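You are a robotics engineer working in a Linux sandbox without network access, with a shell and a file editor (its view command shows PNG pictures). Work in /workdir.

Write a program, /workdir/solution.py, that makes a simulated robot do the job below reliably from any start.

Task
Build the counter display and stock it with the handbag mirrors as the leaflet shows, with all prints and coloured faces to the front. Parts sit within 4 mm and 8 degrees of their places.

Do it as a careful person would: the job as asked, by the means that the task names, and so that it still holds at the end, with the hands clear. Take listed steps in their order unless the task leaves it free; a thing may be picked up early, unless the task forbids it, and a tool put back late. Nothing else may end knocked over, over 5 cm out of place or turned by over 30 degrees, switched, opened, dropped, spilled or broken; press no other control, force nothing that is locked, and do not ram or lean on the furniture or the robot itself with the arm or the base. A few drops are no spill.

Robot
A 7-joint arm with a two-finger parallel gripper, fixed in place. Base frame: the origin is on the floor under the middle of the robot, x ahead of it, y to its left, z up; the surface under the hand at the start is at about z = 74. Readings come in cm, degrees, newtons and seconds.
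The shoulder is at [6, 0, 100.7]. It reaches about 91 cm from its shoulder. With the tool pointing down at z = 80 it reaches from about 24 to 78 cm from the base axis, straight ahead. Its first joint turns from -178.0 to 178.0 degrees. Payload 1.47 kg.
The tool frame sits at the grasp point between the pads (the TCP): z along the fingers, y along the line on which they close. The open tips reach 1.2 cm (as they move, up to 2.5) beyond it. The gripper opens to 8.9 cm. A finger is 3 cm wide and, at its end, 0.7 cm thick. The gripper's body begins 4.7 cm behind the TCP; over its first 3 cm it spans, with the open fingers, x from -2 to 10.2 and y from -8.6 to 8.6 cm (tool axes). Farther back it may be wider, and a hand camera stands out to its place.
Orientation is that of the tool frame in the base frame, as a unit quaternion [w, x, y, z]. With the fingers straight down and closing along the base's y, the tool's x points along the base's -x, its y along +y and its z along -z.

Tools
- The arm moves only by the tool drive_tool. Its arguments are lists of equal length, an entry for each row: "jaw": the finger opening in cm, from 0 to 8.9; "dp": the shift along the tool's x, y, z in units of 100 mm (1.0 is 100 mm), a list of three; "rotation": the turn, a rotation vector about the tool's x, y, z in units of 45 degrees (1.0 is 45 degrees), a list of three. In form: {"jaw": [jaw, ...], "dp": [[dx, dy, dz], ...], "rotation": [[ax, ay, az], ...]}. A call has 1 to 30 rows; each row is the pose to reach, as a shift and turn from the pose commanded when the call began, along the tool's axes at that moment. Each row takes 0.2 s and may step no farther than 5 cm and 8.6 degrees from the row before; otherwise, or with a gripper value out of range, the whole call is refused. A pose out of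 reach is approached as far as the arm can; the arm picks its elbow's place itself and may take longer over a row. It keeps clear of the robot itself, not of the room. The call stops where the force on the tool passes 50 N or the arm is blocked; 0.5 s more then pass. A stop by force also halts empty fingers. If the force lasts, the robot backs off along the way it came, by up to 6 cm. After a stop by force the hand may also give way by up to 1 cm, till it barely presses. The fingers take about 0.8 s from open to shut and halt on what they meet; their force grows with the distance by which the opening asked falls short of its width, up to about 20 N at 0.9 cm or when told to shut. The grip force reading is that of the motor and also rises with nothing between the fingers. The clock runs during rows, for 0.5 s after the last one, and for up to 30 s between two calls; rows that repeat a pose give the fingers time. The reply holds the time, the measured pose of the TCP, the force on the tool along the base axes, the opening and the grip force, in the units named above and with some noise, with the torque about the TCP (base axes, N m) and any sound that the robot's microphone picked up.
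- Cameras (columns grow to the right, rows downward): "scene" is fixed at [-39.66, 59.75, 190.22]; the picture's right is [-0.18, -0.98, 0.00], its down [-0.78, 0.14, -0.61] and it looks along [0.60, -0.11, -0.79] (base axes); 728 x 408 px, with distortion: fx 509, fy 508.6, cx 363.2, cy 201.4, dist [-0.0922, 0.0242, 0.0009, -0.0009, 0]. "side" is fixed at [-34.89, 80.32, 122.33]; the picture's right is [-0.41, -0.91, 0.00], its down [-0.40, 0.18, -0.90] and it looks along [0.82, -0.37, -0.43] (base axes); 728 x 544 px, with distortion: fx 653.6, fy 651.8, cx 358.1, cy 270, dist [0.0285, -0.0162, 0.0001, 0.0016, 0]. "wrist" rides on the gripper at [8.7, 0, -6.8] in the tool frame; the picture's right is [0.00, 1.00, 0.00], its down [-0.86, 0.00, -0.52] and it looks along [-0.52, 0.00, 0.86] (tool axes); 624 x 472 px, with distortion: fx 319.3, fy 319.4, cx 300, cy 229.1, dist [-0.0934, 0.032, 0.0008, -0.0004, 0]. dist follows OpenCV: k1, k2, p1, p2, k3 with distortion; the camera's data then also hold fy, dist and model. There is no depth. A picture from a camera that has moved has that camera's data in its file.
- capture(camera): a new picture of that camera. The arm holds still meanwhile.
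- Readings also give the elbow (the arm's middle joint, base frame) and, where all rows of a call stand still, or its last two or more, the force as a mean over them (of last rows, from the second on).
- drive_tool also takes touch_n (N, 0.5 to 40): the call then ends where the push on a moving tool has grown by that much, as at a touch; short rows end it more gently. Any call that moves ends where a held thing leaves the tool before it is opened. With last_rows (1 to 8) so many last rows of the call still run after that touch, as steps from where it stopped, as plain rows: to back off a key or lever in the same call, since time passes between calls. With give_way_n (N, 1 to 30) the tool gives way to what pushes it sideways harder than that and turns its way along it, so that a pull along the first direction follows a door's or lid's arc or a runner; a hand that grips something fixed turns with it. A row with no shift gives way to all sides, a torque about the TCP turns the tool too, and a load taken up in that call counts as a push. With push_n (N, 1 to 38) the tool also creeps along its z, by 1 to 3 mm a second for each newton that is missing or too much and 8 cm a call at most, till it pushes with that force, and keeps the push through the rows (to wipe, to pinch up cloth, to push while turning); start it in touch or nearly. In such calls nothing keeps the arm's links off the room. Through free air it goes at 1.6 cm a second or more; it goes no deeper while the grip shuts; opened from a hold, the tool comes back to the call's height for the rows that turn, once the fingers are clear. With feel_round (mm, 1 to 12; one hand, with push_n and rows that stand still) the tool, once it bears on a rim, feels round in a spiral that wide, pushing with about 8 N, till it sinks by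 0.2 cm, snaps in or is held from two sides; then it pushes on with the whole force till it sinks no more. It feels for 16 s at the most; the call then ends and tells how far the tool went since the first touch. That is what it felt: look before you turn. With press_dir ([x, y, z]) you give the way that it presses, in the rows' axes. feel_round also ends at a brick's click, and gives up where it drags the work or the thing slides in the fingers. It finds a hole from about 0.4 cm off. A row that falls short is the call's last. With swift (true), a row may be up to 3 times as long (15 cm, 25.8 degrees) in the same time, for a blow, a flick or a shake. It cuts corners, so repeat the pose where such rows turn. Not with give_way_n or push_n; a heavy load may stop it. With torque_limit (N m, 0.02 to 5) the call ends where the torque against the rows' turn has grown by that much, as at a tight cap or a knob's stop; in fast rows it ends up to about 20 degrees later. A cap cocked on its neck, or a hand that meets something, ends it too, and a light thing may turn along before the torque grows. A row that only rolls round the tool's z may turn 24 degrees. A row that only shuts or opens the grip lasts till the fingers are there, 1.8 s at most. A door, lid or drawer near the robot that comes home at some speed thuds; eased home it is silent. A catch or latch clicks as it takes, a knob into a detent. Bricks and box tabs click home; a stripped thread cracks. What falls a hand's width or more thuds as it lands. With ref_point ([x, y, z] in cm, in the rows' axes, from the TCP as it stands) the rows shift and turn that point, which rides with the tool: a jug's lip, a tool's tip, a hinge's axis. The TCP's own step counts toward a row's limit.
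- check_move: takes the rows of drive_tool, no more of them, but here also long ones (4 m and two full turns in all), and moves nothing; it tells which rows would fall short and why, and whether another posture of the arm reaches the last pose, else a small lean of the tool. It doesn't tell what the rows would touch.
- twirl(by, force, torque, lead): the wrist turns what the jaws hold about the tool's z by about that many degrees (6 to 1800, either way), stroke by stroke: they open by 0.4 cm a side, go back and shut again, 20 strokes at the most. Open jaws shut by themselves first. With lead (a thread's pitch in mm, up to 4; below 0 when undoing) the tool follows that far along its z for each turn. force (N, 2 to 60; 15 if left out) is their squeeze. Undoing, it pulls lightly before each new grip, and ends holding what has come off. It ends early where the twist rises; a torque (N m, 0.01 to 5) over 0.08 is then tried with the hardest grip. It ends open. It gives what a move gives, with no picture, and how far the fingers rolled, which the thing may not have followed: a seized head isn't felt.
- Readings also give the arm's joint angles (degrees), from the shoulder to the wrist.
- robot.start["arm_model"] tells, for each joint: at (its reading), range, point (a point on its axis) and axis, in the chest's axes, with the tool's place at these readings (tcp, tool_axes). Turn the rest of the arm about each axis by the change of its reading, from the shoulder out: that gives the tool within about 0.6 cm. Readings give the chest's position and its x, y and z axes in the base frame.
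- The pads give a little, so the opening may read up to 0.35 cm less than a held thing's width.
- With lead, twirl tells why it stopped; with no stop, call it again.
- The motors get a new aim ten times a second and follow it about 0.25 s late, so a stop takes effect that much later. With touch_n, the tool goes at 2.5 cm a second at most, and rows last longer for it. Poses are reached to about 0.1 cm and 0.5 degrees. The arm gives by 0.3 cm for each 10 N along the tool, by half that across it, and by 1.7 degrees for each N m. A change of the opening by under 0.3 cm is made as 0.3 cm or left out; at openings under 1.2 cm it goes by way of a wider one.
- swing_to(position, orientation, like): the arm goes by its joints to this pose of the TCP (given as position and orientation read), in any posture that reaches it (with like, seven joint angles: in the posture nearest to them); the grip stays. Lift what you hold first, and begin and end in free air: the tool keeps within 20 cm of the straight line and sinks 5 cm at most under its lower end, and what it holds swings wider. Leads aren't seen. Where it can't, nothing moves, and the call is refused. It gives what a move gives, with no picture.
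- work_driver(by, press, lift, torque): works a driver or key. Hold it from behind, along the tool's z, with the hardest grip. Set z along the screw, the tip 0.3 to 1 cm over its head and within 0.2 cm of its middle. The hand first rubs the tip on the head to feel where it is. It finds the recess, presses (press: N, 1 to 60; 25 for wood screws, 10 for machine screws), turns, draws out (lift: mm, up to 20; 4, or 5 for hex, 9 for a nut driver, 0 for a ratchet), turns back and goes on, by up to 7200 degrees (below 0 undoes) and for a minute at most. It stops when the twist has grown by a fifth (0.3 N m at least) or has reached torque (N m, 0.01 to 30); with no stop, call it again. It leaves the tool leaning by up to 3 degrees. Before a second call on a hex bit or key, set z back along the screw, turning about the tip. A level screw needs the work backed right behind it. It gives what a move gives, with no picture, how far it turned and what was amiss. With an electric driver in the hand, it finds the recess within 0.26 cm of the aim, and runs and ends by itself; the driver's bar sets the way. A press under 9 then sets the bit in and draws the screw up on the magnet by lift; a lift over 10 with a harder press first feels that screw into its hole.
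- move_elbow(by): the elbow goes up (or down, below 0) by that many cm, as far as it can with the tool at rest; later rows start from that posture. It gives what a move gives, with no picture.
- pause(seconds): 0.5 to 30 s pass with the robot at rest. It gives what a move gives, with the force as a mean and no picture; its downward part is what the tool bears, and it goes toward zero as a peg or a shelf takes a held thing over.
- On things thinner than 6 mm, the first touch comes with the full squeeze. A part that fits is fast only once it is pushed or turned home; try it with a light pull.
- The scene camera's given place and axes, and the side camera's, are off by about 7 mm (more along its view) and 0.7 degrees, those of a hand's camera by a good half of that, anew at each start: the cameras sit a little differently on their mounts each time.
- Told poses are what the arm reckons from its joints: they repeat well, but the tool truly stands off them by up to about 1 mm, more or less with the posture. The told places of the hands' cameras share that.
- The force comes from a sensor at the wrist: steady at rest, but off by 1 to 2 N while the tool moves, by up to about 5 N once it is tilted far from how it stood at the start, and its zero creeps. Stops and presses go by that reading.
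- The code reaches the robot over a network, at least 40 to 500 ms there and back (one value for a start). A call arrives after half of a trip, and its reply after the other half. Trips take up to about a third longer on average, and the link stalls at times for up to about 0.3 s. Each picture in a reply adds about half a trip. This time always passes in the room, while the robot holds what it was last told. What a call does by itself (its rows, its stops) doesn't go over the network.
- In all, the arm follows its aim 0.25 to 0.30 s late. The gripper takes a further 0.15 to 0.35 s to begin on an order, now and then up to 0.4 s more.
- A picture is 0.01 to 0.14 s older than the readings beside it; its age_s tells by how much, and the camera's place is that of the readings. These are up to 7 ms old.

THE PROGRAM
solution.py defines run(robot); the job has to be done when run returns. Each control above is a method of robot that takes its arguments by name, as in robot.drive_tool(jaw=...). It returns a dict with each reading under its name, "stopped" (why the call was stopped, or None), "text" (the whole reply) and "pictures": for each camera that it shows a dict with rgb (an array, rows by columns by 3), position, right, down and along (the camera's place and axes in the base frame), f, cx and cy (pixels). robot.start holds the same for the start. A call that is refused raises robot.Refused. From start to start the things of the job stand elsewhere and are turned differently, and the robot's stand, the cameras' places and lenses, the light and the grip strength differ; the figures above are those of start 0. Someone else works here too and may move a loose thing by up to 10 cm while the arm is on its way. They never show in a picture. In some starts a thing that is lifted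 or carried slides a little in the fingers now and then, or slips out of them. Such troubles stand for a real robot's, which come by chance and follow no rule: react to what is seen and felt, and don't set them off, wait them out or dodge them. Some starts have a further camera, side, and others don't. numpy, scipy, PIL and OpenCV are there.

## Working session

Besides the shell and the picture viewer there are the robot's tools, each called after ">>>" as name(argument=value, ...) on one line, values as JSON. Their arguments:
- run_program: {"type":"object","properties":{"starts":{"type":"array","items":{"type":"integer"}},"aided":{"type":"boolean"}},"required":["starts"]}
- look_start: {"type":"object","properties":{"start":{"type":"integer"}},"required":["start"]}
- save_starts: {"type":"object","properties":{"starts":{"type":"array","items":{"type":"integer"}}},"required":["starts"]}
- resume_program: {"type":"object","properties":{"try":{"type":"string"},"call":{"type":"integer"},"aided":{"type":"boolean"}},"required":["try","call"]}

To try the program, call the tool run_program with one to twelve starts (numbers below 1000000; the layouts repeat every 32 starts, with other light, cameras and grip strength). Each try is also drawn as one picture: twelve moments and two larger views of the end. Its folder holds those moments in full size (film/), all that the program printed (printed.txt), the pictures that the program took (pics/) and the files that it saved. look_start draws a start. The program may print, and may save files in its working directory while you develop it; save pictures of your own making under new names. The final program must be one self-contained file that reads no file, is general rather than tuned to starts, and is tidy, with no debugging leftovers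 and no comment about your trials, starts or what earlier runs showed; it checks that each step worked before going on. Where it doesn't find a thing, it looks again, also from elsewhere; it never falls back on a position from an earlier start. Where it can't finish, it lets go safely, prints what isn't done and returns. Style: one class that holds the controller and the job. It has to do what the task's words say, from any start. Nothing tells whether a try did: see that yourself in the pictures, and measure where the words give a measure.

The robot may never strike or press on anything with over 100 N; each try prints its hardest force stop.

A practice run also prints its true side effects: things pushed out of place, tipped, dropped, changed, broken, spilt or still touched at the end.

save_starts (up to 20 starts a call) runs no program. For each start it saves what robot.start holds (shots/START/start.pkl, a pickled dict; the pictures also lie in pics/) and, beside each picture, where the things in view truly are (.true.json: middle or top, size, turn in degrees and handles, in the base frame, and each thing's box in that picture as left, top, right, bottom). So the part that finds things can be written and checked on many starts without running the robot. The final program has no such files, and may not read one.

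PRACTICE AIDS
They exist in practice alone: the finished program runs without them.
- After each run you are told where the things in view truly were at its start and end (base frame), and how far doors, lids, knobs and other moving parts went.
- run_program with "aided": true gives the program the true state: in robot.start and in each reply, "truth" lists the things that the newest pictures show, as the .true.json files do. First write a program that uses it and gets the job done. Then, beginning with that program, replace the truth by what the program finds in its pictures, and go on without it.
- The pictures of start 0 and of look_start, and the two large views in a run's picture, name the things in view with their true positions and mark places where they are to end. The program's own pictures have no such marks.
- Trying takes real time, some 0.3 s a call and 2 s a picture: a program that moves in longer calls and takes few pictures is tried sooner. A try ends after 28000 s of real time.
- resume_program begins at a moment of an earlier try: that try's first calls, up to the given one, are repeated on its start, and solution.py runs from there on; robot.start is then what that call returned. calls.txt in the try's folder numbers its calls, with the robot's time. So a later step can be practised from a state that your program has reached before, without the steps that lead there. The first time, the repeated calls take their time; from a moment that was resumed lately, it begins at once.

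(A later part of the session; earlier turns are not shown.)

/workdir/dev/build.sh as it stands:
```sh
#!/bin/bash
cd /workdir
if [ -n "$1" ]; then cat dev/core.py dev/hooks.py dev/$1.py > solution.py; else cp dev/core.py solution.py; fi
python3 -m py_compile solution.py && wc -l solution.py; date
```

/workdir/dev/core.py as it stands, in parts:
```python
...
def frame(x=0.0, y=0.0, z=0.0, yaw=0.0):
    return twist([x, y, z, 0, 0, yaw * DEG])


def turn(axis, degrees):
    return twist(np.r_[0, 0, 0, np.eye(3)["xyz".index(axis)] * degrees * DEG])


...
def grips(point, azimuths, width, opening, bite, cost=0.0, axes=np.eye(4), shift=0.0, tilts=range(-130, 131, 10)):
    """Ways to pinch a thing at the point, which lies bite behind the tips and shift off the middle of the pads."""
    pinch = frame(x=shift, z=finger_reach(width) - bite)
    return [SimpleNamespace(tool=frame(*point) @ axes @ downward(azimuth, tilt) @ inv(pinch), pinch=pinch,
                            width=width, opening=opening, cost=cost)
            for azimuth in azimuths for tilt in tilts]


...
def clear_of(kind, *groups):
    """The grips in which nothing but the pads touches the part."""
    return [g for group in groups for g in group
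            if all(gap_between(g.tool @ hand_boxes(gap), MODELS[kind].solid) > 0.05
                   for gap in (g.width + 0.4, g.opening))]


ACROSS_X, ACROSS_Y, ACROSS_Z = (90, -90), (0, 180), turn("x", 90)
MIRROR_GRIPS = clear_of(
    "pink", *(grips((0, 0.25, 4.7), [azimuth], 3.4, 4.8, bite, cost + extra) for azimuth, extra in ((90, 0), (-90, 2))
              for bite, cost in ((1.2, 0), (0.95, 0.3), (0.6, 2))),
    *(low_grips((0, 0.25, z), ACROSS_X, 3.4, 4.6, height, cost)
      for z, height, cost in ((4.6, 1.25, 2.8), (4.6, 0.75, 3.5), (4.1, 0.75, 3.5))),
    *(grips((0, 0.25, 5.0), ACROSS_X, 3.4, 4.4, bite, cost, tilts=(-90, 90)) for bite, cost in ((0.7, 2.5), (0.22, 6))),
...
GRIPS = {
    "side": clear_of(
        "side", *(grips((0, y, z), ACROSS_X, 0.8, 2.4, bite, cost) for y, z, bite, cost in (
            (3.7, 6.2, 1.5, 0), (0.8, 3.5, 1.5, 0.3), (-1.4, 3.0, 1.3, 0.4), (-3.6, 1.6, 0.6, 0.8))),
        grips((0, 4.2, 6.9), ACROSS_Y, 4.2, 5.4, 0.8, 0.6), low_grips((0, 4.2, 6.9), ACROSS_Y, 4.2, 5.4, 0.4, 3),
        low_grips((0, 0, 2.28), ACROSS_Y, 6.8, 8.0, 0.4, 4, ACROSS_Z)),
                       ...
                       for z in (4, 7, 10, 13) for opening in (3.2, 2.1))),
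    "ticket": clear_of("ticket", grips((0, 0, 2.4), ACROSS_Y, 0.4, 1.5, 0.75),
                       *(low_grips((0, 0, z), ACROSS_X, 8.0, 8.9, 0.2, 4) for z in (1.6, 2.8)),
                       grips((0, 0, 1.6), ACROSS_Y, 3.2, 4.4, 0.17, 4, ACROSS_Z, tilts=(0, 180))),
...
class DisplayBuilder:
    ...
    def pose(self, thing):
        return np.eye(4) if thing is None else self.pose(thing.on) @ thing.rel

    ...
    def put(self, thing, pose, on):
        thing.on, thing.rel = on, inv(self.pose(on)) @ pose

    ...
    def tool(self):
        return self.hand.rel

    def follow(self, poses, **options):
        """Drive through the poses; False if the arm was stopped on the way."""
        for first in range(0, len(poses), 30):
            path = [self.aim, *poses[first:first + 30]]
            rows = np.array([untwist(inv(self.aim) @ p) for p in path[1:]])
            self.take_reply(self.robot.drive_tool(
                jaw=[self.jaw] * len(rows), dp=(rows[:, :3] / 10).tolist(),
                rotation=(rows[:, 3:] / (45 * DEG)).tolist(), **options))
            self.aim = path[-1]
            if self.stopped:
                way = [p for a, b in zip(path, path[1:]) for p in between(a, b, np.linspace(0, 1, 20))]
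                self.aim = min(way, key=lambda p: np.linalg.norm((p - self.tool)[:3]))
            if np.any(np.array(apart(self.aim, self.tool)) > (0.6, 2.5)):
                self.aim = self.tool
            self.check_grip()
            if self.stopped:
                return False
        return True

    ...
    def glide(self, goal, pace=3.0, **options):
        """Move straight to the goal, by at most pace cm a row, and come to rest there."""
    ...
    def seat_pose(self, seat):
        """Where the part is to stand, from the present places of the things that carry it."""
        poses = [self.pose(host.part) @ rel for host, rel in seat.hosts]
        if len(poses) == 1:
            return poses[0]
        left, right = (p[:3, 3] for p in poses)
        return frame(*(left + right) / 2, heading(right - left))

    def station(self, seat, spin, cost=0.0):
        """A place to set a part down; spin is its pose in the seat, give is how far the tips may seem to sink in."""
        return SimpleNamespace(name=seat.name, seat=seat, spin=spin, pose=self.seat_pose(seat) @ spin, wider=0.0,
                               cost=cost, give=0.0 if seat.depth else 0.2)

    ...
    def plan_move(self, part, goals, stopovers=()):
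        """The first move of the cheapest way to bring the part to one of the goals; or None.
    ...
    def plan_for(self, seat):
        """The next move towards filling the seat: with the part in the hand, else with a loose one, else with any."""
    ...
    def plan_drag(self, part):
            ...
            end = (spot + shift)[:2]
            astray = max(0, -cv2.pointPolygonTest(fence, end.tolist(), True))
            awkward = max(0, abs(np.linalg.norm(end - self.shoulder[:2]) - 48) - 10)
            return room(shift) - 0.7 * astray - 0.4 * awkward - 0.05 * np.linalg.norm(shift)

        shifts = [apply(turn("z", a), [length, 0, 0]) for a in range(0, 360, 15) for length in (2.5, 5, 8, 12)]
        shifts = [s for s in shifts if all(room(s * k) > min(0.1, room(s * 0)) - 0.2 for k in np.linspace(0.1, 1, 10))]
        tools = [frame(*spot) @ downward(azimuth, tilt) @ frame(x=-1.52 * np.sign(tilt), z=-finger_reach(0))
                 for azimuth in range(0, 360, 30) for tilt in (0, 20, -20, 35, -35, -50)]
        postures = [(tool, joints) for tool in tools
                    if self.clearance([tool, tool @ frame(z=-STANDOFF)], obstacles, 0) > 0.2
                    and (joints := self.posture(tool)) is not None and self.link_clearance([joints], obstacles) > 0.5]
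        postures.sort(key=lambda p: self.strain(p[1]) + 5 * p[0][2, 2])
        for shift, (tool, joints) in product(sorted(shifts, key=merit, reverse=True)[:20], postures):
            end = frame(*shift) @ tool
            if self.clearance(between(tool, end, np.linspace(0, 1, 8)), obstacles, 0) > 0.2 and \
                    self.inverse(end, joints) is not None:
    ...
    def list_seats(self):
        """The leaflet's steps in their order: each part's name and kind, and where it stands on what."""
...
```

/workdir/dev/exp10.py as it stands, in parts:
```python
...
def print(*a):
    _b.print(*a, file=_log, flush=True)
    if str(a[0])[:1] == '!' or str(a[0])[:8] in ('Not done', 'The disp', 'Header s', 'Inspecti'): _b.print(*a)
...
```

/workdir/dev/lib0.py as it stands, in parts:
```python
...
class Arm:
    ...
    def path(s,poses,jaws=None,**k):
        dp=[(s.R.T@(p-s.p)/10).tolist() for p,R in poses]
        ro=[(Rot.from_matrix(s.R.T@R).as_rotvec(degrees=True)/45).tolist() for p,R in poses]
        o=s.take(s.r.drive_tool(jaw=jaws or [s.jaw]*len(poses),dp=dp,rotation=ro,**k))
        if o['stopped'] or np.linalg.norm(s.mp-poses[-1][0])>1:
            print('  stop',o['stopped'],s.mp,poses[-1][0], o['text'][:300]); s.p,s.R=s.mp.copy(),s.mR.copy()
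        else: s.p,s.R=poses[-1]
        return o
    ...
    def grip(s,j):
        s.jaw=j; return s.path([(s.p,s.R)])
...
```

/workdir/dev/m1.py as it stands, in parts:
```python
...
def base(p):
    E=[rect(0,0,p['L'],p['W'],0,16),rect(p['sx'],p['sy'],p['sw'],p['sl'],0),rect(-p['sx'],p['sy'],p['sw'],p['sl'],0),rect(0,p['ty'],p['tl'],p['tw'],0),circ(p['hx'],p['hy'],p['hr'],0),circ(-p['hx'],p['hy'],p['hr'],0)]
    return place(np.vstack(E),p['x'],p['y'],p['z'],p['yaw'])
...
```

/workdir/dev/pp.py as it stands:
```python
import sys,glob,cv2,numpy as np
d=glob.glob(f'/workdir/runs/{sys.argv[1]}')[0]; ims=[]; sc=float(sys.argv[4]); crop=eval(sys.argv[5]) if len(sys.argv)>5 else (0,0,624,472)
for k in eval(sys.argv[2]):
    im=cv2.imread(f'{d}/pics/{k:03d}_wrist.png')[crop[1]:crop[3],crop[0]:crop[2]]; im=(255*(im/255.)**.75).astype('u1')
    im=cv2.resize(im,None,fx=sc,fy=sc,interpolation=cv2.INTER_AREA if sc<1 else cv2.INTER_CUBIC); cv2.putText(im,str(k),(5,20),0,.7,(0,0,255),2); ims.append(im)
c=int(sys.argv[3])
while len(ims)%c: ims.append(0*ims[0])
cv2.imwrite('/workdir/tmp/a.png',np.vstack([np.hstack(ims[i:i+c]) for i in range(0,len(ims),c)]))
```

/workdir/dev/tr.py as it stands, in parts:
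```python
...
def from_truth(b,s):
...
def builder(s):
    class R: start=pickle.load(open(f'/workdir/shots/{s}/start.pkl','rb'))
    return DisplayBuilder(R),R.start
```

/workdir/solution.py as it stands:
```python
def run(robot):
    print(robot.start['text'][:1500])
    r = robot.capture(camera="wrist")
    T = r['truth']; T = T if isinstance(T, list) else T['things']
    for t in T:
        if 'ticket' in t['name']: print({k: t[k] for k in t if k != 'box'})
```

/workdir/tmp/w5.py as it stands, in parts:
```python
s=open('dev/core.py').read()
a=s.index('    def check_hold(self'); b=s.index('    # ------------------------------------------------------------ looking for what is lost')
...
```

```bash
cd /workdir && cat dev/t_149.py | head -50; cat dev/mock.py | head -40; cat runs/034_start162/pics/100_wrist.json; cat dev/t_hold.py | head -30
```

```text
"""replay the header insertion of run 030 start 149 on its own pictures"""
import sys,json
sys.path.insert(0,'/workdir/dev')
from vs import *
def view(n,gap):
    f=f'/workdir/runs/030_start149/pics/{n}_wrist'; j=json.load(open(f+'.json')); rgb=cv2.imread(f+'.png')[...,::-1].copy()
    told=np.eye(4); u,_,vt=np.linalg.svd(np.array([j['right'],j['down'],j['along']]).T); told[:3]=np.c_[u@vt,j['position']]
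    return NS(rgb=rgb,linear=cv2.GaussianBlur((rgb.astype(np.float32)/255)**2.2,(0,0),0.65),told=told,tool=told@inv(MOUNT),gap=gap,focal=np.array([j['f'],j['fy']]),centre=np.array([j['cx'],j['cy']]),dist=j['dist'],maps=None)
def p6(T):
    d=untwist(T); return np.round(np.r_[d[:3],d[3:]/DEG],2).tolist()
if __name__=='__main__':
  ims=[]
  for seed in range(4):
    b,_=load('31_149',70); b.random=np.random.default_rng(seed)
    base=b.things[0]; posts=b.of_kind('post'); hd=b.of_kind('header')[0]
    v=view(401,2.6); b.hand.rel=v.tool
    hd.on=None; hd.rel=frame(65.2,-26.2,b.table,-83); hd.rel=b.fit([hd],[v],(.2,.2,.05,.2,.2,1)).pose
    rel=inv(v.tool)@hd.rel; hd.on=b.hand; hd.rel=rel
    v=view(405,.49); b.hand.rel=v.tool; f=b.fit([hd],[v],(.05,.1,.05,.4,.2,.5)); hd.rel=f.pose
    print('hold',p6(hd.rel),f.share)
    for n in (410,413,418):
        v=view(n,.49); b.hand.rel=v.tool; b.refresh(base,v)
        for p in posts:
            f=b.fit([p],[v],(0.08,0.08,0.03,0.4,0.4,0.6)); b.refine(p,v)
            print(n,'post foot',np.round(p.rel[:3,3],2),'top',np.round(apply(p.rel,[0,0,16.3]),2),'share %.2f n %d'%(f.share,f.count))
        print('    header in base',p6(inv(base.rel)@b.pose(hd)))
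        if seed==0: ims.append(draw(b,v,4,posts,(230,10,350,130)))
  sheet(ims,3)
"""kinematic stand-in for the robot: moves exactly, pictures are the start's"""
import pickle, sys, numpy as np
sys.path.insert(0,'/workdir/tmp'); sys.path.insert(0,'/workdir/dev')
import core as C
from core import *
from tab import truth
class Mock:
    class Refused(Exception): pass
    def __init__(s,n):
        s.start=pickle.load(open(f'/workdir/shots/{n}/start.pkl','rb')); s.start['truth']=truth(n)
        s.k=C.DisplayBuilder(s); s.q=s.k.joints.copy(); s.T=s.k.forward(s.q)[0]; s.gap=8.9; s.t=0; s.width=0
    def reply(s):
        x,y,z,w=Rotation.from_matrix(s.T[:3,:3]).as_quat()
        return {'t':round(s.t,1),'text':'t: 0','stopped':None,'position':s.T[:3,3].tolist(),'orientation':[w,x,y,z],'joint angles':(s.q/DEG).tolist(),'finger_gap':s.gap,'ft_force':[0,0,0],'moment':[0,0,0],'grip_force':0}
    def drive_tool(s,jaw,dp,rotation,**k):
        assert len(jaw)<=30; O=s.T
        for d,r in zip(dp,rotation):
            T=O@twist(np.r_[np.array(d)*10,np.array(r)*45*DEG]); a,b=apart(s.T,T); assert a<5 and b<8.6,(a,b); s.T=T; s.t+=.2
        q=s.k.inverse(s.T,s.q)
        if q is None: print('   MOCK: unreachable',s.T[:3,3])
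        else: s.q=q
        s.gap=max(jaw[-1],s.width if jaw[-1]==0 else 0); s.t+=.7; return s.reply()
    def swing_to(s,position,orientation,like):
        w,x,y,z=orientation; s.T=twist(np.r_[position,Rotation.from_quat([x,y,z,w]).as_rotvec()]); q=np.array(like)*DEG; s.t+=1+np.abs(q-s.q).max()/.5; s.q=q; return s.reply()
    def capture(s,camera):
        p=dict(s.start['pictures'][camera])
        if camera=='wrist':
            c=s.T@MOUNT; p.update(position=c[:3,3],right=c[:3,0],down=c[:3,1],along=c[:3,2])
        return {'pictures':{camera:p}}
{"position": [39.37, 48.98, 96.3], "right": [0.5939, 0.8045, 0.0042], "down": [0.6843, -0.5077, 0.5234], "along": [0.4232, -0.308, -0.8521], "f": 319.3, "cx": 300.0, "cy": 229.1, "fy": 319.4, "dist": [-0.0934, 0.032, 0.0008, -0.0004, 0], "model": "radial", "age_s": 0.082}from vs import *
import core_027 as O
np.set_printoptions(precision=2,suppress=True,linewidth=170)
MID = {'side': 3.85, 'step': 0.9, 'post': 9.65, 'ticket': 1.6, 'header': 2.75}
def p6(T):
    d = untwist(T); return np.r_[d[:3], d[3:] / DEG]
kinds=sys.argv[2].split() if len(sys.argv)>2 else list(GRIPS); tot=Counter()
for d in sorted(sum([glob.glob(f'/workdir/runs/{r}_start*') for r in sys.argv[1].split()],[])):
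    r=d.split('/')[-1].replace('start',''); hold=None; N=0
    for f in sorted(glob.glob(d+'/v/*.pkl')):
        n=int(f[-7:-4]); T=pickle.load(open(f,'rb'))['things']
        h=[i for i,t in enumerate(T) if t[2]==-1 and t[0] in kinds]
        if not h: hold=None; continue
        b,v=load(r,n); part=b.held
        if hold is None:
            hold=part.rel; grip=min(GRIPS[part.kind],key=lambda g:sum(apart(inv(g.tool),hold))); last=[hold,hold]; k0=0
        k0+=1
        if k0>5: continue
        b.grip,b.hold=grip,hold; err=[]; part.loose=grip.cost>=2.5
        for k,fn in enumerate((O.DisplayBuilder.check_hold,DisplayBuilder.check_hold)):
            part.rel=last[k]; b.random=np.random.default_rng(0); fn(b,part,v); last[k]=part.rel
            if v.truth:
                c=apply(b.pose(part),[0,0,MID.get(part.kind,3.0)]); t=min(v.truth,key=lambda t:np.linalg.norm(c-t['centre'])); err.append(np.linalg.norm(t['centre']-c))
        tot['n']+=1
        if apart(*last)[0]>0.25: print(r,n,part.kind,'tilt',round(np.arccos(-grip.tool[2,2])/DEG),'old',p6(inv(hold)@last[0]),'new',p6(inv(hold)@last[1]),'err',np.array(err),flush=True)
print(tot)
```

```bash
cd /workdir && cat dev/vs.py; ls runs/034_start171/pics | grep wrist.png | sed 's/_wrist.png//' | sort -n | cat -n | awk '{printf "%s:%s ", $1-1, $2}' | cut -c1-500; echo; grep capture runs/034_start171/calls.txt | cat -n | awk '{printf "%s:%s ", $1, $2}' | cut -c1-500;  python3 dev/pp.py 034_start171 "[$(ls runs/034_start171/pics | grep wrist.png | sed 's/_wrist.png//' | sort -n | sed -n '33,40p' | sed 's/^0*//' | tr '\n' ',')]" 4 0.6
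```

```text
"""contact sheet of a run's saved views: vs.py RUN "[ids]" [cols] [scale] [overlay]"""
import sys, glob, pickle, numpy as np, cv2
sys.path.insert(0,'/workdir/dev'); sys.path.insert(0,'/workdir/tmp')
import core as C
from core import *
from types import SimpleNamespace as NS
class R:
    start=pickle.load(open('/workdir/shots/16/start.pkl','rb'))
def rundir(r):
    r=str(r).split('_'); return sorted(glob.glob(f'/workdir/runs/{int(r[0]):03d}_start'+(r[1] if len(r)>1 else '*')))[0]
def load(r,n,b=None):
    d=pickle.load(open(f'{rundir(r)}/v/{n:03d}.pkl','rb'))
    b=b or DisplayBuilder(R); v=NS(**d['view']); v.maps=None
    v.linear=cv2.GaussianBlur((v.rgb.astype(np.float32)/255)**2.2,(0,0),0.65)
    b.mount_error=d['mount']; b.table=d['table']; b.hand.rel=v.tool; b.things=[]; b.gap=v.gap
    for k,rel,on,pl in d['things']: b.add(k,rel).placed=pl
    for t,(k,rel,on,pl) in zip(b.things,d['things']): t.on=None if on is None else b.hand if on==-1 else b.things[on]
    return b,v
def draw(b,v,sc=1,things=None,crop=None):
    im=v.rgb; x0=y0=0
    if crop is not None: x0,y0,x1,y1=crop; im=im[y0:y1,x0:x1]
    im=cv2.resize(im,None,fx=sc,fy=sc,interpolation=cv2.INTER_CUBIC if sc>1 else cv2.INTER_AREA)
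    for t in (b.things if things is None else things):
        P=b.pose(t); s=b.outline(v,moved(P,t.model.edges),np.concatenate([P@grown(t.model.boxes,-.015),b.blockers(v,[t])]))
        for p in s.pixels: cv2.circle(im,tuple((((p-[x0,y0]+.5)*sc-.5)*16).astype(int).tolist()),12 if sc>1.5 else 6,(0,255,0),-1,cv2.LINE_AA,4)
    return im
def sheet(ims,cols,path='/workdir/tmp/a.png'):
    h=max(i.shape[0] for i in ims); w=max(i.shape[1] for i in ims)
    S=np.zeros((h*((len(ims)+cols-1)//cols),w*cols,3),np.uint8)
    for k,i in enumerate(ims): S[k//cols*h:k//cols*h+i.shape[0],k%cols*w:k%cols*w+i.shape[1]]=i
    cv2.imwrite(path,S[...,::-1])
if __name__=='__main__':
    a=sys.argv; ids=list(eval(a[2])); cols=int(a[3]) if len(a)>3 else 3; sc=float(a[4]) if len(a)>4 else 1; ov=int(a[5]) if len(a)>5 else 0
    crop=eval(a[6]) if len(a)>6 else None
    ims=[]
    for n in ids:
        b,v=load(a[1],n); im=draw(b,v,sc,None if ov else [],crop); im=np.ascontiguousarray(im)
        cv2.putText(im,str(n),(5,18),0,.6,(255,0,0),2); ims.append(im)
    sheet(ims,cols)
def ortho(b,v,P,x0,x1,y0,y1,res=60,grid=True):
    """plane z=0 of P"""
    X,Y=np.meshgrid(np.arange(x0,x1,1/res),np.arange(y1,y0,-1/res))
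    px,ok=b.project(v,apply(P,np.stack([X,Y,0*X],-1)))
    im=cv2.remap(v.rgb,px.astype(np.float32),None,cv2.INTER_CUBIC); im[~ok]=0
    im=(255*(im/255.)**.7).astype(np.uint8)
    if grid:
        for x in np.arange(np.ceil(x0*2)/2,x1,.5):
            for y in np.arange(np.ceil(y0*2)/2,y1,.5): cv2.circle(im,(int(round((x-x0)*res)),int(round((y1-y)*res))),2 if x%1==0 and y%1==0 else 1,(0,255,0) if x*y else (255,0,0),-1)
    return im
0:000 1:006 2:008 3:012 4:015 5:018 6:021 7:025 8:029 9:033 10:036 11:040 12:042 13:048 14:057 15:061 16:066 17:076 18:081 19:084 20:088 21:092 22:095 23:099 24:105 25:111 26:115 27:119 28:125 29:128 30:133 31:140 32:148 33:151 34:155 35:162 36:165 37:171 38:176 39:182 40:185 41:188 42:192 43:195 44:198 45:201 46:207 47:211 48:216 49:222 50:227 51:232 52:238 53:243 54:249 55:254 56:264 57:267 58:272 59:277 60:281 61:285 62:289 63:294 64:298 65:302 66:306 67:311 68:315 69:319 70:324 71:329 72:333

1:5 2:7 3:10 4:12 5:15 6:17 7:20 8:23 9:26 10:29 11:32 12:34 13:38 14:45 15:48 16:52 17:60 18:64 19:67 20:70 21:73 22:76 23:79 24:84 25:89 26:92 27:96 28:101 29:104 30:108 31:114 32:121 33:124 34:128 35:134 36:137 37:142 38:147 39:152 40:155 41:158 42:161 43:164 44:167 45:170 46:175 47:179 48:184 49:189 50:194 51:199 52:204 53:209 54:214 55:219 56:228 57:231 58:236 59:240 60:244 61:248 62:252 63:256 64:260 65:264 66:268 67:272 68:276 69:280 70:285 71:289 72:293 73:296 74:299 75:304 76:307 77:315
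```

View /workdir/tmp/a.png

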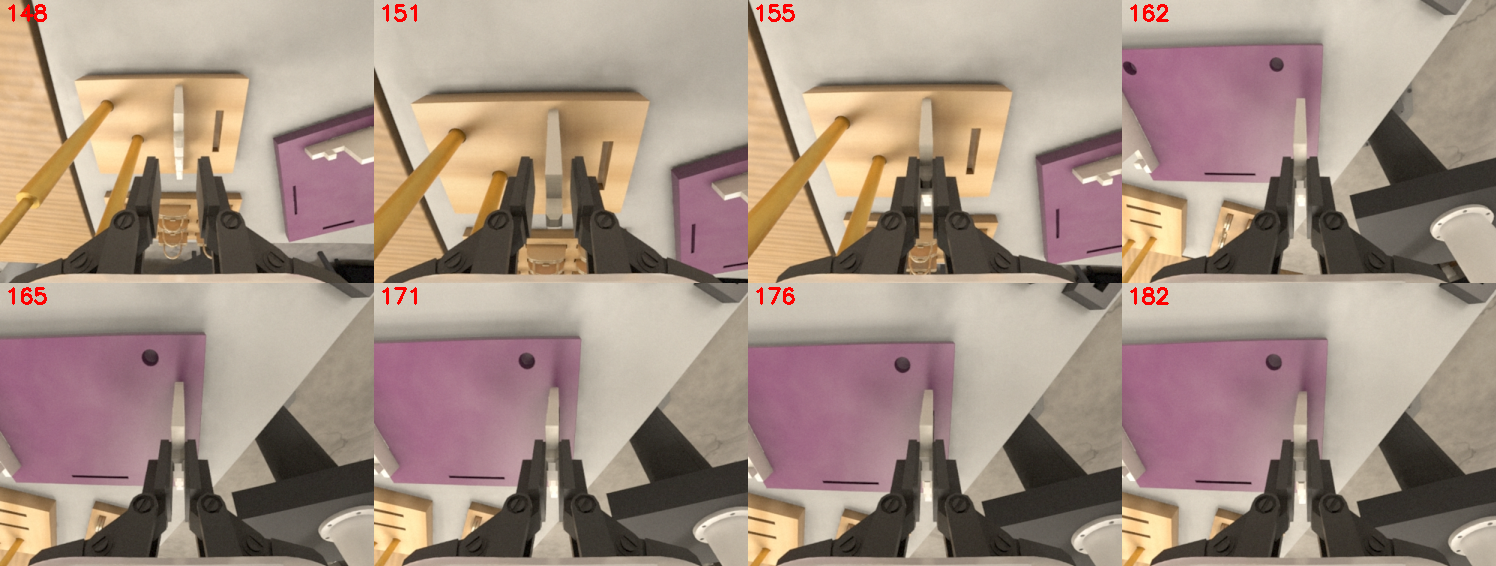

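```bash
cd /workdir && cat dev/t_plan.py | head -60; sed -n 1,30p tmp/tab.py
```

```text
"""planner on true layouts: cost per seat"""
from tr import *
import time
for s in eval(sys.argv[1]):
    b,_=builder(s); from_truth(b,s); o=f'{s:2d} '
    b.area=np.array([t.rel[:2,3] for t in b.things if t.on is None]); b.list_seats()
    t0=time.time()
    for seat in b.seats:
        try:
            p=b.plan_for(seat); part=p.part
            tilt=lambda T: np.degrees(np.arccos(-T[2,2])); A,B=p.start.pose@p.grip.tool,p.end.pose@p.grip.tool
            o+=f'{seat.kind[:2]}{p.cost:.1f}'+(f'[{(p.grip.tool@p.grip.pinch)[1,3]:.1f}]' if seat.kind=='side' else '')+(f'({tilt(A):.0f},{tilt(B):.0f})' if max(tilt(A),tilt(B))>25 else '')+(f'B{p.grip.cost:.0f}' if p.grip.cost>=1.5 else '')+('' if p.end.seat is seat else '>'+p.end.name)+' '
        except Trouble:
            part=[t for t in b.things if t.kind==seat.kind and not t.placed][0]; o+=f'{seat.kind[:2]}XXX '
        b.put(part,b.seat_pose(seat),b.base); part.placed=True; seat.part=part
    print(o,f'{time.time()-t0:.0f}s',flush=True)
import json,glob,numpy as np
def truth(s):
    T={}
    for f in glob.glob(f'/workdir/shots/{s}/pics/*.true.json'):
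        for t in json.load(open(f))['things']:
            T[(t['name'],tuple(t['centre']))]=t
    return list(T.values())
if __name__=='__main__':
  names=set()
  for s in range(32):
    T=truth(s)
    o=f'{s:2d} '
    for n in ['display base','stepped side','sign post','slotted step','header sign','price ticket']:
        o+=n.split()[-1][:4]+':'
        for t in T:
            names.add((t['name'],tuple(t['size'])))
            if t['name']==n:
                c=t['centre']; o+=f"({np.hypot(c[0],c[1]):.0f}@{np.degrees(np.arctan2(c[1],c[0])):.0f},{t['yaw']:.0f})" if n!='sign post' else f"({np.hypot(c[0],c[1]):.0f})"
        o+=' '
    M=[t for t in T if t['name']=='handbag mirror']
    o+=f"mir {len(M)} r {min(np.hypot(*t['centre'][:2]) for t in M):.0f}-{max(np.hypot(*t['centre'][:2]) for t in M):.0f} @{np.mean([np.degrees(np.arctan2(t['centre'][1],t['centre'][0])) for t in M]):.0f} yaw {set(t['yaw'] for t in M)}" if M else ''
    o+=' z0 %s'%[t['foot_top_z'] for t in T if t['name']=='display base']
    print(o)
  print(names)
```

```bash
cd /workdir && python3 - <<'E'
p='dev/core.py'
s=open(p).read()
def rep(a,b):
    global s
    assert s.count(a)==1,(s.count(a),a)
    s=s.replace(a,b)
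rep('''ACROSS_X, ACROSS_Y, ACROSS_Z = (90, -90), (0, 180), turn("x", 90)
MIRROR_GRIPS = clear_of(
    "pink", *(grips((0, 0.25, 4.7), [azimuth], 3.4, 4.8, bite, cost + extra) for azimuth, extra in ((90, 0), (-90, 2))
''','''ACROSS_X, ACROSS_Y, ACROSS_Z = (90, -90), (0, 180), turn("x", 90)
# Azimuths and their extra cost: a slide in the fingers shows best with the camera on the part's front.
FRONT_FIRST = ((90, 0), (-90, 2))
MIRROR_GRIPS = clear_of(
    "pink", *(grips((0, 0.25, 4.7), [azimuth], 3.4, 4.8, bite, cost + extra) for azimuth, extra in FRONT_FIRST
''')
rep('''        "side", *(grips((0, y, z), ACROSS_X, 0.8, 2.4, bite, cost) for y, z, bite, cost in (
            (3.7, 6.2, 1.5, 0), (0.8, 3.5, 1.5, 0.3), (-1.4, 3.0, 1.3, 0.4), (-3.6, 1.6, 0.6, 0.8))),
''','''        "side", *(grips((0, y, z), [azimuth], 0.8, 2.2, bite, cost + extra) for azimuth, extra in FRONT_FIRST
                  for y, z, bite, cost in ((2.9, 5.2, 1.5, 0), (3.7, 6.2, 1.5, 1), (0.8, 3.5, 1.5, 1),
                                           (-1.4, 3.0, 1.3, 1.1), (-3.6, 1.6, 0.6, 1.5))),
''')
rep('''grips((0, 4.2, 6.9), ACROSS_Y, 4.2, 5.4, 0.8, 0.6)''','''grips((0, 4.2, 6.9), ACROSS_Y, 4.2, 5.4, 0.8, 1.5)''')
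rep('''    "ticket": clear_of("ticket", grips((0, 0, 2.4), ACROSS_Y, 0.4, 1.5, 0.75),
''','''    "ticket": clear_of("ticket", grips((0, 0, 2.25), ACROSS_Y, 0.4, 1.5, 0.9),
                       grips((0, 0, 2.4), ACROSS_Y, 0.4, 1.5, 0.75, 0.7),
''')
rep('''            if self.stopped:
                return False
        return True

    def check_grip''','''            if self.stopped or self.aim is not path[-1] and len(poses) > first + 30:
                return False
        return True

    def check_grip''')
rep('''for tilt in (0, 20, -20, 35, -35, -50)]''','''for tilt in (0, 20, -20, 35, -35, -50, -65)]''')
open(p,'w').write(s)
E
cd dev && sed -i 's/for seat in b.seats:/for seat in b.seats[:9]:/' t_plan.py && (python3 t_plan.py "range(0,16)" > ../tmp/p1.txt & python3 t_plan.py "range(16,32)" > ../tmp/p2.txt; wait; cat ../tmp/p1.txt ../tmp/p2.txt)
```

```text
 0 si1.1[2.9] si1.8[4.2]B2 st1.0 st1.1 st1.1 po0.4 po1.6(30,30) ti2.5 he0.4  1s
 1 si1.1[2.9] si1.8[4.2]B2 st1.0 st1.1 st1.1 po0.4 po0.8 ti2.5 he0.4  1s
 2 si1.1[2.9] si0.4[2.9] st1.0 st1.1 st1.1 po0.3 po0.4 ti2.5 he2.3  2s
 3 si1.6[2.9] si0.9[2.9] st1.0 st1.1 st1.1 po0.3 po0.2 ti2.6 he0.2  2s
 4 si1.4[2.9] si1.7[4.2]B2 st1.0 st1.1 st1.1 po0.3 po0.4 ti2.5 he1.7  2s
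 5 si1.1[2.9] si0.7[2.9] st1.0 st1.1 st1.1 po0.3 po0.2 ti2.5 he1.6(30,30)  1s
 6 si1.1[2.9] si0.6[2.9] st1.0 st1.1 st1.5 po0.3 po0.2 ti2.5 he0.8  3s
 7 si1.3[2.9] si0.7[2.9] st1.0 st1.1 st1.1 po0.3 po0.2 ti2.5 he2.4  2s
 8 si1.4[2.9] si2.8[-3.6]B2 st1.0 st1.1 st1.1 po0.3 po0.4 ti2.5 he0.2  2s
 9 si1.5[2.9] si0.7[2.9] st1.0 st1.1 st1.1 po0.3 po0.2 ti2.6 he0.1  2s
10 si1.7[4.2]B2 si0.6[2.9] st1.0 st1.1 st1.1 po0.3 po0.2 ti2.6 he0.3  2s
11 si1.2[2.9] si1.5[3.7] st1.0 st1.1 st1.1 po0.3 po0.4 ti2.5 he2.0  1s
12 si1.1[2.9] si1.5[3.7] st1.0 st1.1 st1.1 po0.3 po0.4 ti2.5 he0.2  2s
13 si1.1[2.9] si0.6[2.9] st1.0 st1.1 st1.1 po0.3 po0.2 ti2.5 he0.9  2s
14 si1.1[2.9] si0.4[2.9] st1.0 st1.1 st1.1 po0.3 po0.2 ti2.5 he0.2  2s
15 si1.1[2.9] si0.4[2.9] st1.0 st1.1 st1.1 po0.3 po0.2 ti2.5 he0.2  2s
16 si1.6[2.9] si0.7[2.9] st1.0 st1.1 st1.1 po0.3 po0.2 ti2.5 he0.1  2s
17 si1.1[2.9] si0.4[2.9] st1.0 st1.1 st1.1 po0.3 po0.4 ti2.5 he0.6  2s
18 si1.6[2.9] si1.7[4.2]B2 st1.0 st1.1 st1.1 po0.3 po0.4 ti2.5 he0.9  2s
19 si1.3[2.9] si1.5[3.7] st1.0 st1.2 st1.9 po0.4 po0.8 ti2.5 he0.8  2s
20 si1.1[2.9] si0.4[2.9] st1.0 st1.1 st1.1 po0.3 po0.4 ti2.5 he0.3  1s
21 si1.2[2.9] si0.6[2.9] st1.1 st1.1 st2.6 po0.3 po0.2 ti2.5 he0.1  5s
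22 si1.1[2.9] si1.3[3.7] st1.0 st1.1 st1.1 po0.3 po0.4 ti2.5 he0.1  1s
23 si1.2[2.9] si0.4[2.9] st1.0 st1.1 st1.3 po0.3 po0.4 ti2.5 he0.1  2s
24 si1.1[2.9] si2.6[-3.6]B2 st1.0 st1.1 st1.1 po0.9 po1.6(30,30) ti2.5 he0.2  2s
25 si1.1[2.9] si1.4[3.7] st1.0 st1.1 st1.1 po0.3 po0.4 ti3.2 he0.2  2s
26 si1.5[2.9] si2.9[-3.6]B2 st1.0 st1.1 st1.1 po0.4 po0.8 ti2.5 he0.2  2s
27 si1.1[2.9] si0.4[2.9] st1.0 st1.1 st1.1 po0.3 po0.4 ti2.5 he0.1  1s
28 si1.1[2.9] si1.8[3.7] st1.0 st1.1 st1.1 po0.4 po0.8 ti2.6 he0.1  1s
29 si1.1[2.9] si1.8[4.2]B2 st1.0 st1.1 st1.1 po0.4 po0.8 ti2.5 he0.2  2s
30 si1.1[2.9] si0.4[2.9] st1.0 st1.1 st1.1 po0.3 po0.2 ti2.5 he0.1  2s
31 si1.3[2.9] si1.7[4.2]B2 st1.0 st1.1 st1.1 po0.3 po0.2 ti2.5 he0.8  1s
```

```bash
cd /workdir/dev && cat > t_side.py <<'E'
from tr import *
import core as C
ALL=GRIPS['side']
for s in eval(sys.argv[1]):
    b,_=builder(s); from_truth(b,s); o=f'{s:2d} '
    b.area=np.array([t.rel[:2,3] for t in b.things if t.on is None]); b.list_seats()
    for seat in b.seats[:2]:
        GRIPS['side']=ALL; p=b.plan_for(seat); part=p.part
        key=lambda g:(round((g.tool@g.pinch)[1,3],1), g.width, int(np.sign(round(g.tool[1,0]*g.tool[2,2]*-1 + g.tool[1,2]*g.tool[2,0],2))), g.cost)
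        for k in sorted({key(g) for g in ALL if g.cost<3.2}):
            GRIPS['side']=[g for g in ALL if key(g)==k]
            m=b.plan_move(part,[b.station(seat,np.eye(4))])
            o+=f'{k[0]}/{k[3]}:'+(f'{m.cost-m.grip.cost:.1f}({np.degrees(np.arccos(-m.grip.tool[2,2])):.0f}) ' if m else 'X ')
        o+='\n   '
        b.put(part,b.seat_pose(seat),b.base); part.placed=True; seat.part=part
    print(o.rstrip(),flush=True)
E
python3 t_side.py "[0,4,8,10,18,24,26,29]"
```

```text
 0 -3.6/1.5:0.4(0) -1.4/1.1:0.3(0) -1.4/3.1:0.6(0) 0.8/1:1.0(20) 0.8/3:1.3(20) 2.9/0:1.1(20) 2.9/2:1.3(20) 3.7/1:0.3(0) 3.7/3:0.5(0) 4.2/1.5:0.2(0) 4.2/3:0.2(0) 
   -3.6/1.5:1.1(10) -1.4/1.1:X -1.4/3.1:X 0.8/1:X 0.8/3:X 2.9/0:X 2.9/2:X 3.7/1:X 3.7/3:X 4.2/1.5:0.3(10) 4.2/3:0.9(20)
 4 -3.6/1.5:0.9(0) -1.4/1.1:0.9(0) -1.4/3.1:0.3(0) 0.8/1:1.3(20) 0.8/3:1.0(20) 2.9/0:1.4(20) 2.9/2:1.1(20) 3.7/1:0.8(0) 3.7/3:0.3(0) 4.2/1.5:0.2(0) 4.2/3:0.2(0) 
   -3.6/1.5:1.3(10) -1.4/1.1:2.6(30) -1.4/3.1:2.6(30) 0.8/1:X 0.8/3:X 2.9/0:5.1(0) 2.9/2:4.6(0) 3.7/1:0.8(0) 3.7/3:0.3(0) 4.2/1.5:0.2(0) 4.2/3:0.2(0)
 8 -3.6/1.5:0.8(0) -1.4/1.1:0.7(0) -1.4/3.1:0.3(0) 0.8/1:1.4(20) 0.8/3:1.1(20) 2.9/0:1.4(20) 2.9/2:1.1(20) 3.7/1:0.8(10) 3.7/3:0.4(10) 4.2/1.5:X 4.2/3:X 
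   -3.6/1.5:1.3(10) -1.4/1.1:2.5(30) -1.4/3.1:2.3(30) 0.8/1:X 0.8/3:X 2.9/0:X 2.9/2:X 3.7/1:X 3.7/3:X 4.2/1.5:X 4.2/3:X
10 -3.6/1.5:1.7(10) -1.4/1.1:7.7(40) -1.4/3.1:X 0.8/1:X 0.8/3:X 2.9/0:2.8(10) 2.9/2:1.8(10) 3.7/1:1.0(0) 3.7/3:0.3(0) 4.2/1.5:0.2(0) 4.2/3:0.2(0) 
   -3.6/1.5:0.8(0) -1.4/1.1:0.6(0) -1.4/3.1:0.3(0) 0.8/1:0.6(0) 0.8/3:0.2(0) 2.9/0:0.6(0) 2.9/2:0.1(0) 3.7/1:0.6(0) 3.7/3:0.1(0) 4.2/1.5:0.2(0) 4.2/3:0.2(0)
18 -3.6/1.5:1.1(0) -1.4/1.1:1.1(0) -1.4/3.1:0.3(0) 0.8/1:1.5(20) 0.8/3:1.0(20) 2.9/0:1.6(20) 2.9/2:1.1(20) 3.7/1:1.1(10) 3.7/3:0.3(0) 4.2/1.5:0.2(0) 4.2/3:0.2(0) 
   -3.6/1.5:1.4(10) -1.4/1.1:2.6(30) -1.4/3.1:2.3(30) 0.8/1:X 0.8/3:X 2.9/0:5.2(0) 2.9/2:X 3.7/1:1.0(0) 3.7/3:0.3(0) 4.2/1.5:0.2(0) 4.2/3:0.2(0)
24 -3.6/1.5:0.5(0) -1.4/1.1:0.4(0) -1.4/3.1:0.3(0) 0.8/1:1.0(20) 0.8/3:1.0(20) 2.9/0:1.1(20) 2.9/2:1.1(20) 3.7/1:0.5(10) 3.7/3:0.4(10) 4.2/1.5:0.8(20) 4.2/3:0.7(20) 
   -3.6/1.5:1.1(10) -1.4/1.1:X -1.4/3.1:X 0.8/1:X 0.8/3:X 2.9/0:X 2.9/2:X 3.7/1:X 3.7/3:X 4.2/1.5:X 4.2/3:X
26 -3.6/1.5:1.1(0) -1.4/1.1:1.0(10) -1.4/3.1:0.4(0) 0.8/1:1.4(20) 0.8/3:1.0(20) 2.9/0:1.5(20) 2.9/2:1.1(20) 3.7/1:1.3(20) 3.7/3:0.6(10) 4.2/1.5:X 4.2/3:X 
   -3.6/1.5:1.4(10) -1.4/1.1:2.5(30) -1.4/3.1:2.3(30) 0.8/1:X 0.8/3:X 2.9/0:X 2.9/2:X 3.7/1:X 3.7/3:X 4.2/1.5:X 4.2/3:X
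29 -3.6/1.5:0.4(0) -1.4/1.1:0.4(0) -1.4/3.1:0.3(0) 0.8/1:1.0(20) 0.8/3:1.0(20) 2.9/0:1.1(20) 2.9/2:1.1(20) 3.7/1:0.3(0) 3.7/3:0.3(0) 4.2/1.5:0.2(0) 4.2/3:0.2(0) 
   -3.6/1.5:1.4(10) -1.4/1.1:2.5(30) -1.4/3.1:2.3(30) 0.8/1:X 0.8/3:6.4(60) 2.9/0:4.9(0) 2.9/2:4.6(0) 3.7/1:X 3.7/3:X 4.2/1.5:0.3(10) 4.2/3:0.8(20)
```

```bash
cd /workdir && python3 - <<'E'
p='dev/core.py'
s=open(p).read()
def rep(a,b):
    global s
    assert s.count(a)==1,(s.count(a),a)
    s=s.replace(a,b)
rep("(-3.6, 1.6, 0.6, 1.5))","(-3.6, 1.6, 0.6, 2))")
rep("5.4, 0.8, 1.5)","5.4, 0.8, 1.3)")
open(p,'w').write(s)
E
cat > dev/exp11.py <<'E'

import builtins as _b, sys as _s
_log = open('log.txt', 'w')
def print(*a):
    _b.print(*a, file=_log, flush=True)
    if str(a[0])[:1] == '!' or str(a[0])[:8] in ('Not done', 'The disp', 'Inspecti') or 'does not go' in str(a[0]): _b.print(*a)
class Slide(Dev):
    """every first grip is higher than the program believes"""
    move = None
    def pick(self, move):
        self.move = move if not hasattr(move.part, 'slid') and not move.part.loose else None
        move.part.slid = True
        try: super().pick(move)
        finally: self.move = None
    def set_jaw(self, o):
        if o == 0 and self.move:
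            part, g = self.move.part, self.move.grip
            if not hasattr(self, 'rng'): self.rng = np.random.default_rng(int(abs(self.base.rel[0, 3]) * 1000))
            y = (g.tool @ g.pinch)[1, 3]
            most = {'side': 2.8 if 2 < y < 3.2 else 2.2 if 3.2 < y < 4 else 1.2 if y > 4 else 0.5, 'step': 1.0, 'post': 2.6, 'ticket': 1.3, 'header': 2.0}.get(part.kind, 1.2)
            s = most * self.rng.uniform(0.5, 1)
            print(f'  SLIDE {part.kind} {s:.2f}')
            self.glide(frame(z=s) @ self.aim, 1.0)
            self.put(part, frame(z=s) @ self.pose(part), part.on)
        super().set_jaw(o)
    def list_seats(self):
        super().list_seats(); self.stages = self.stages[:4] + [self.stages[4][:2], self.stages[6][:1]]; self.seats = sum(self.stages, [])
    def inspect(self):
        if any(s.part for s in self.stages[-1]): super().inspect()
def run(robot):
    b = Slide(robot); b.run(); print('! t', b.last['t'], 'views', b.nv)
E
dev/build.sh exp11; rm -rf runs/01[4-9]_*/pics runs/02[0-8]_*/pics; du -sh runs
```

```text
1971 solution.py
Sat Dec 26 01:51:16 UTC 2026
18G	runs
```

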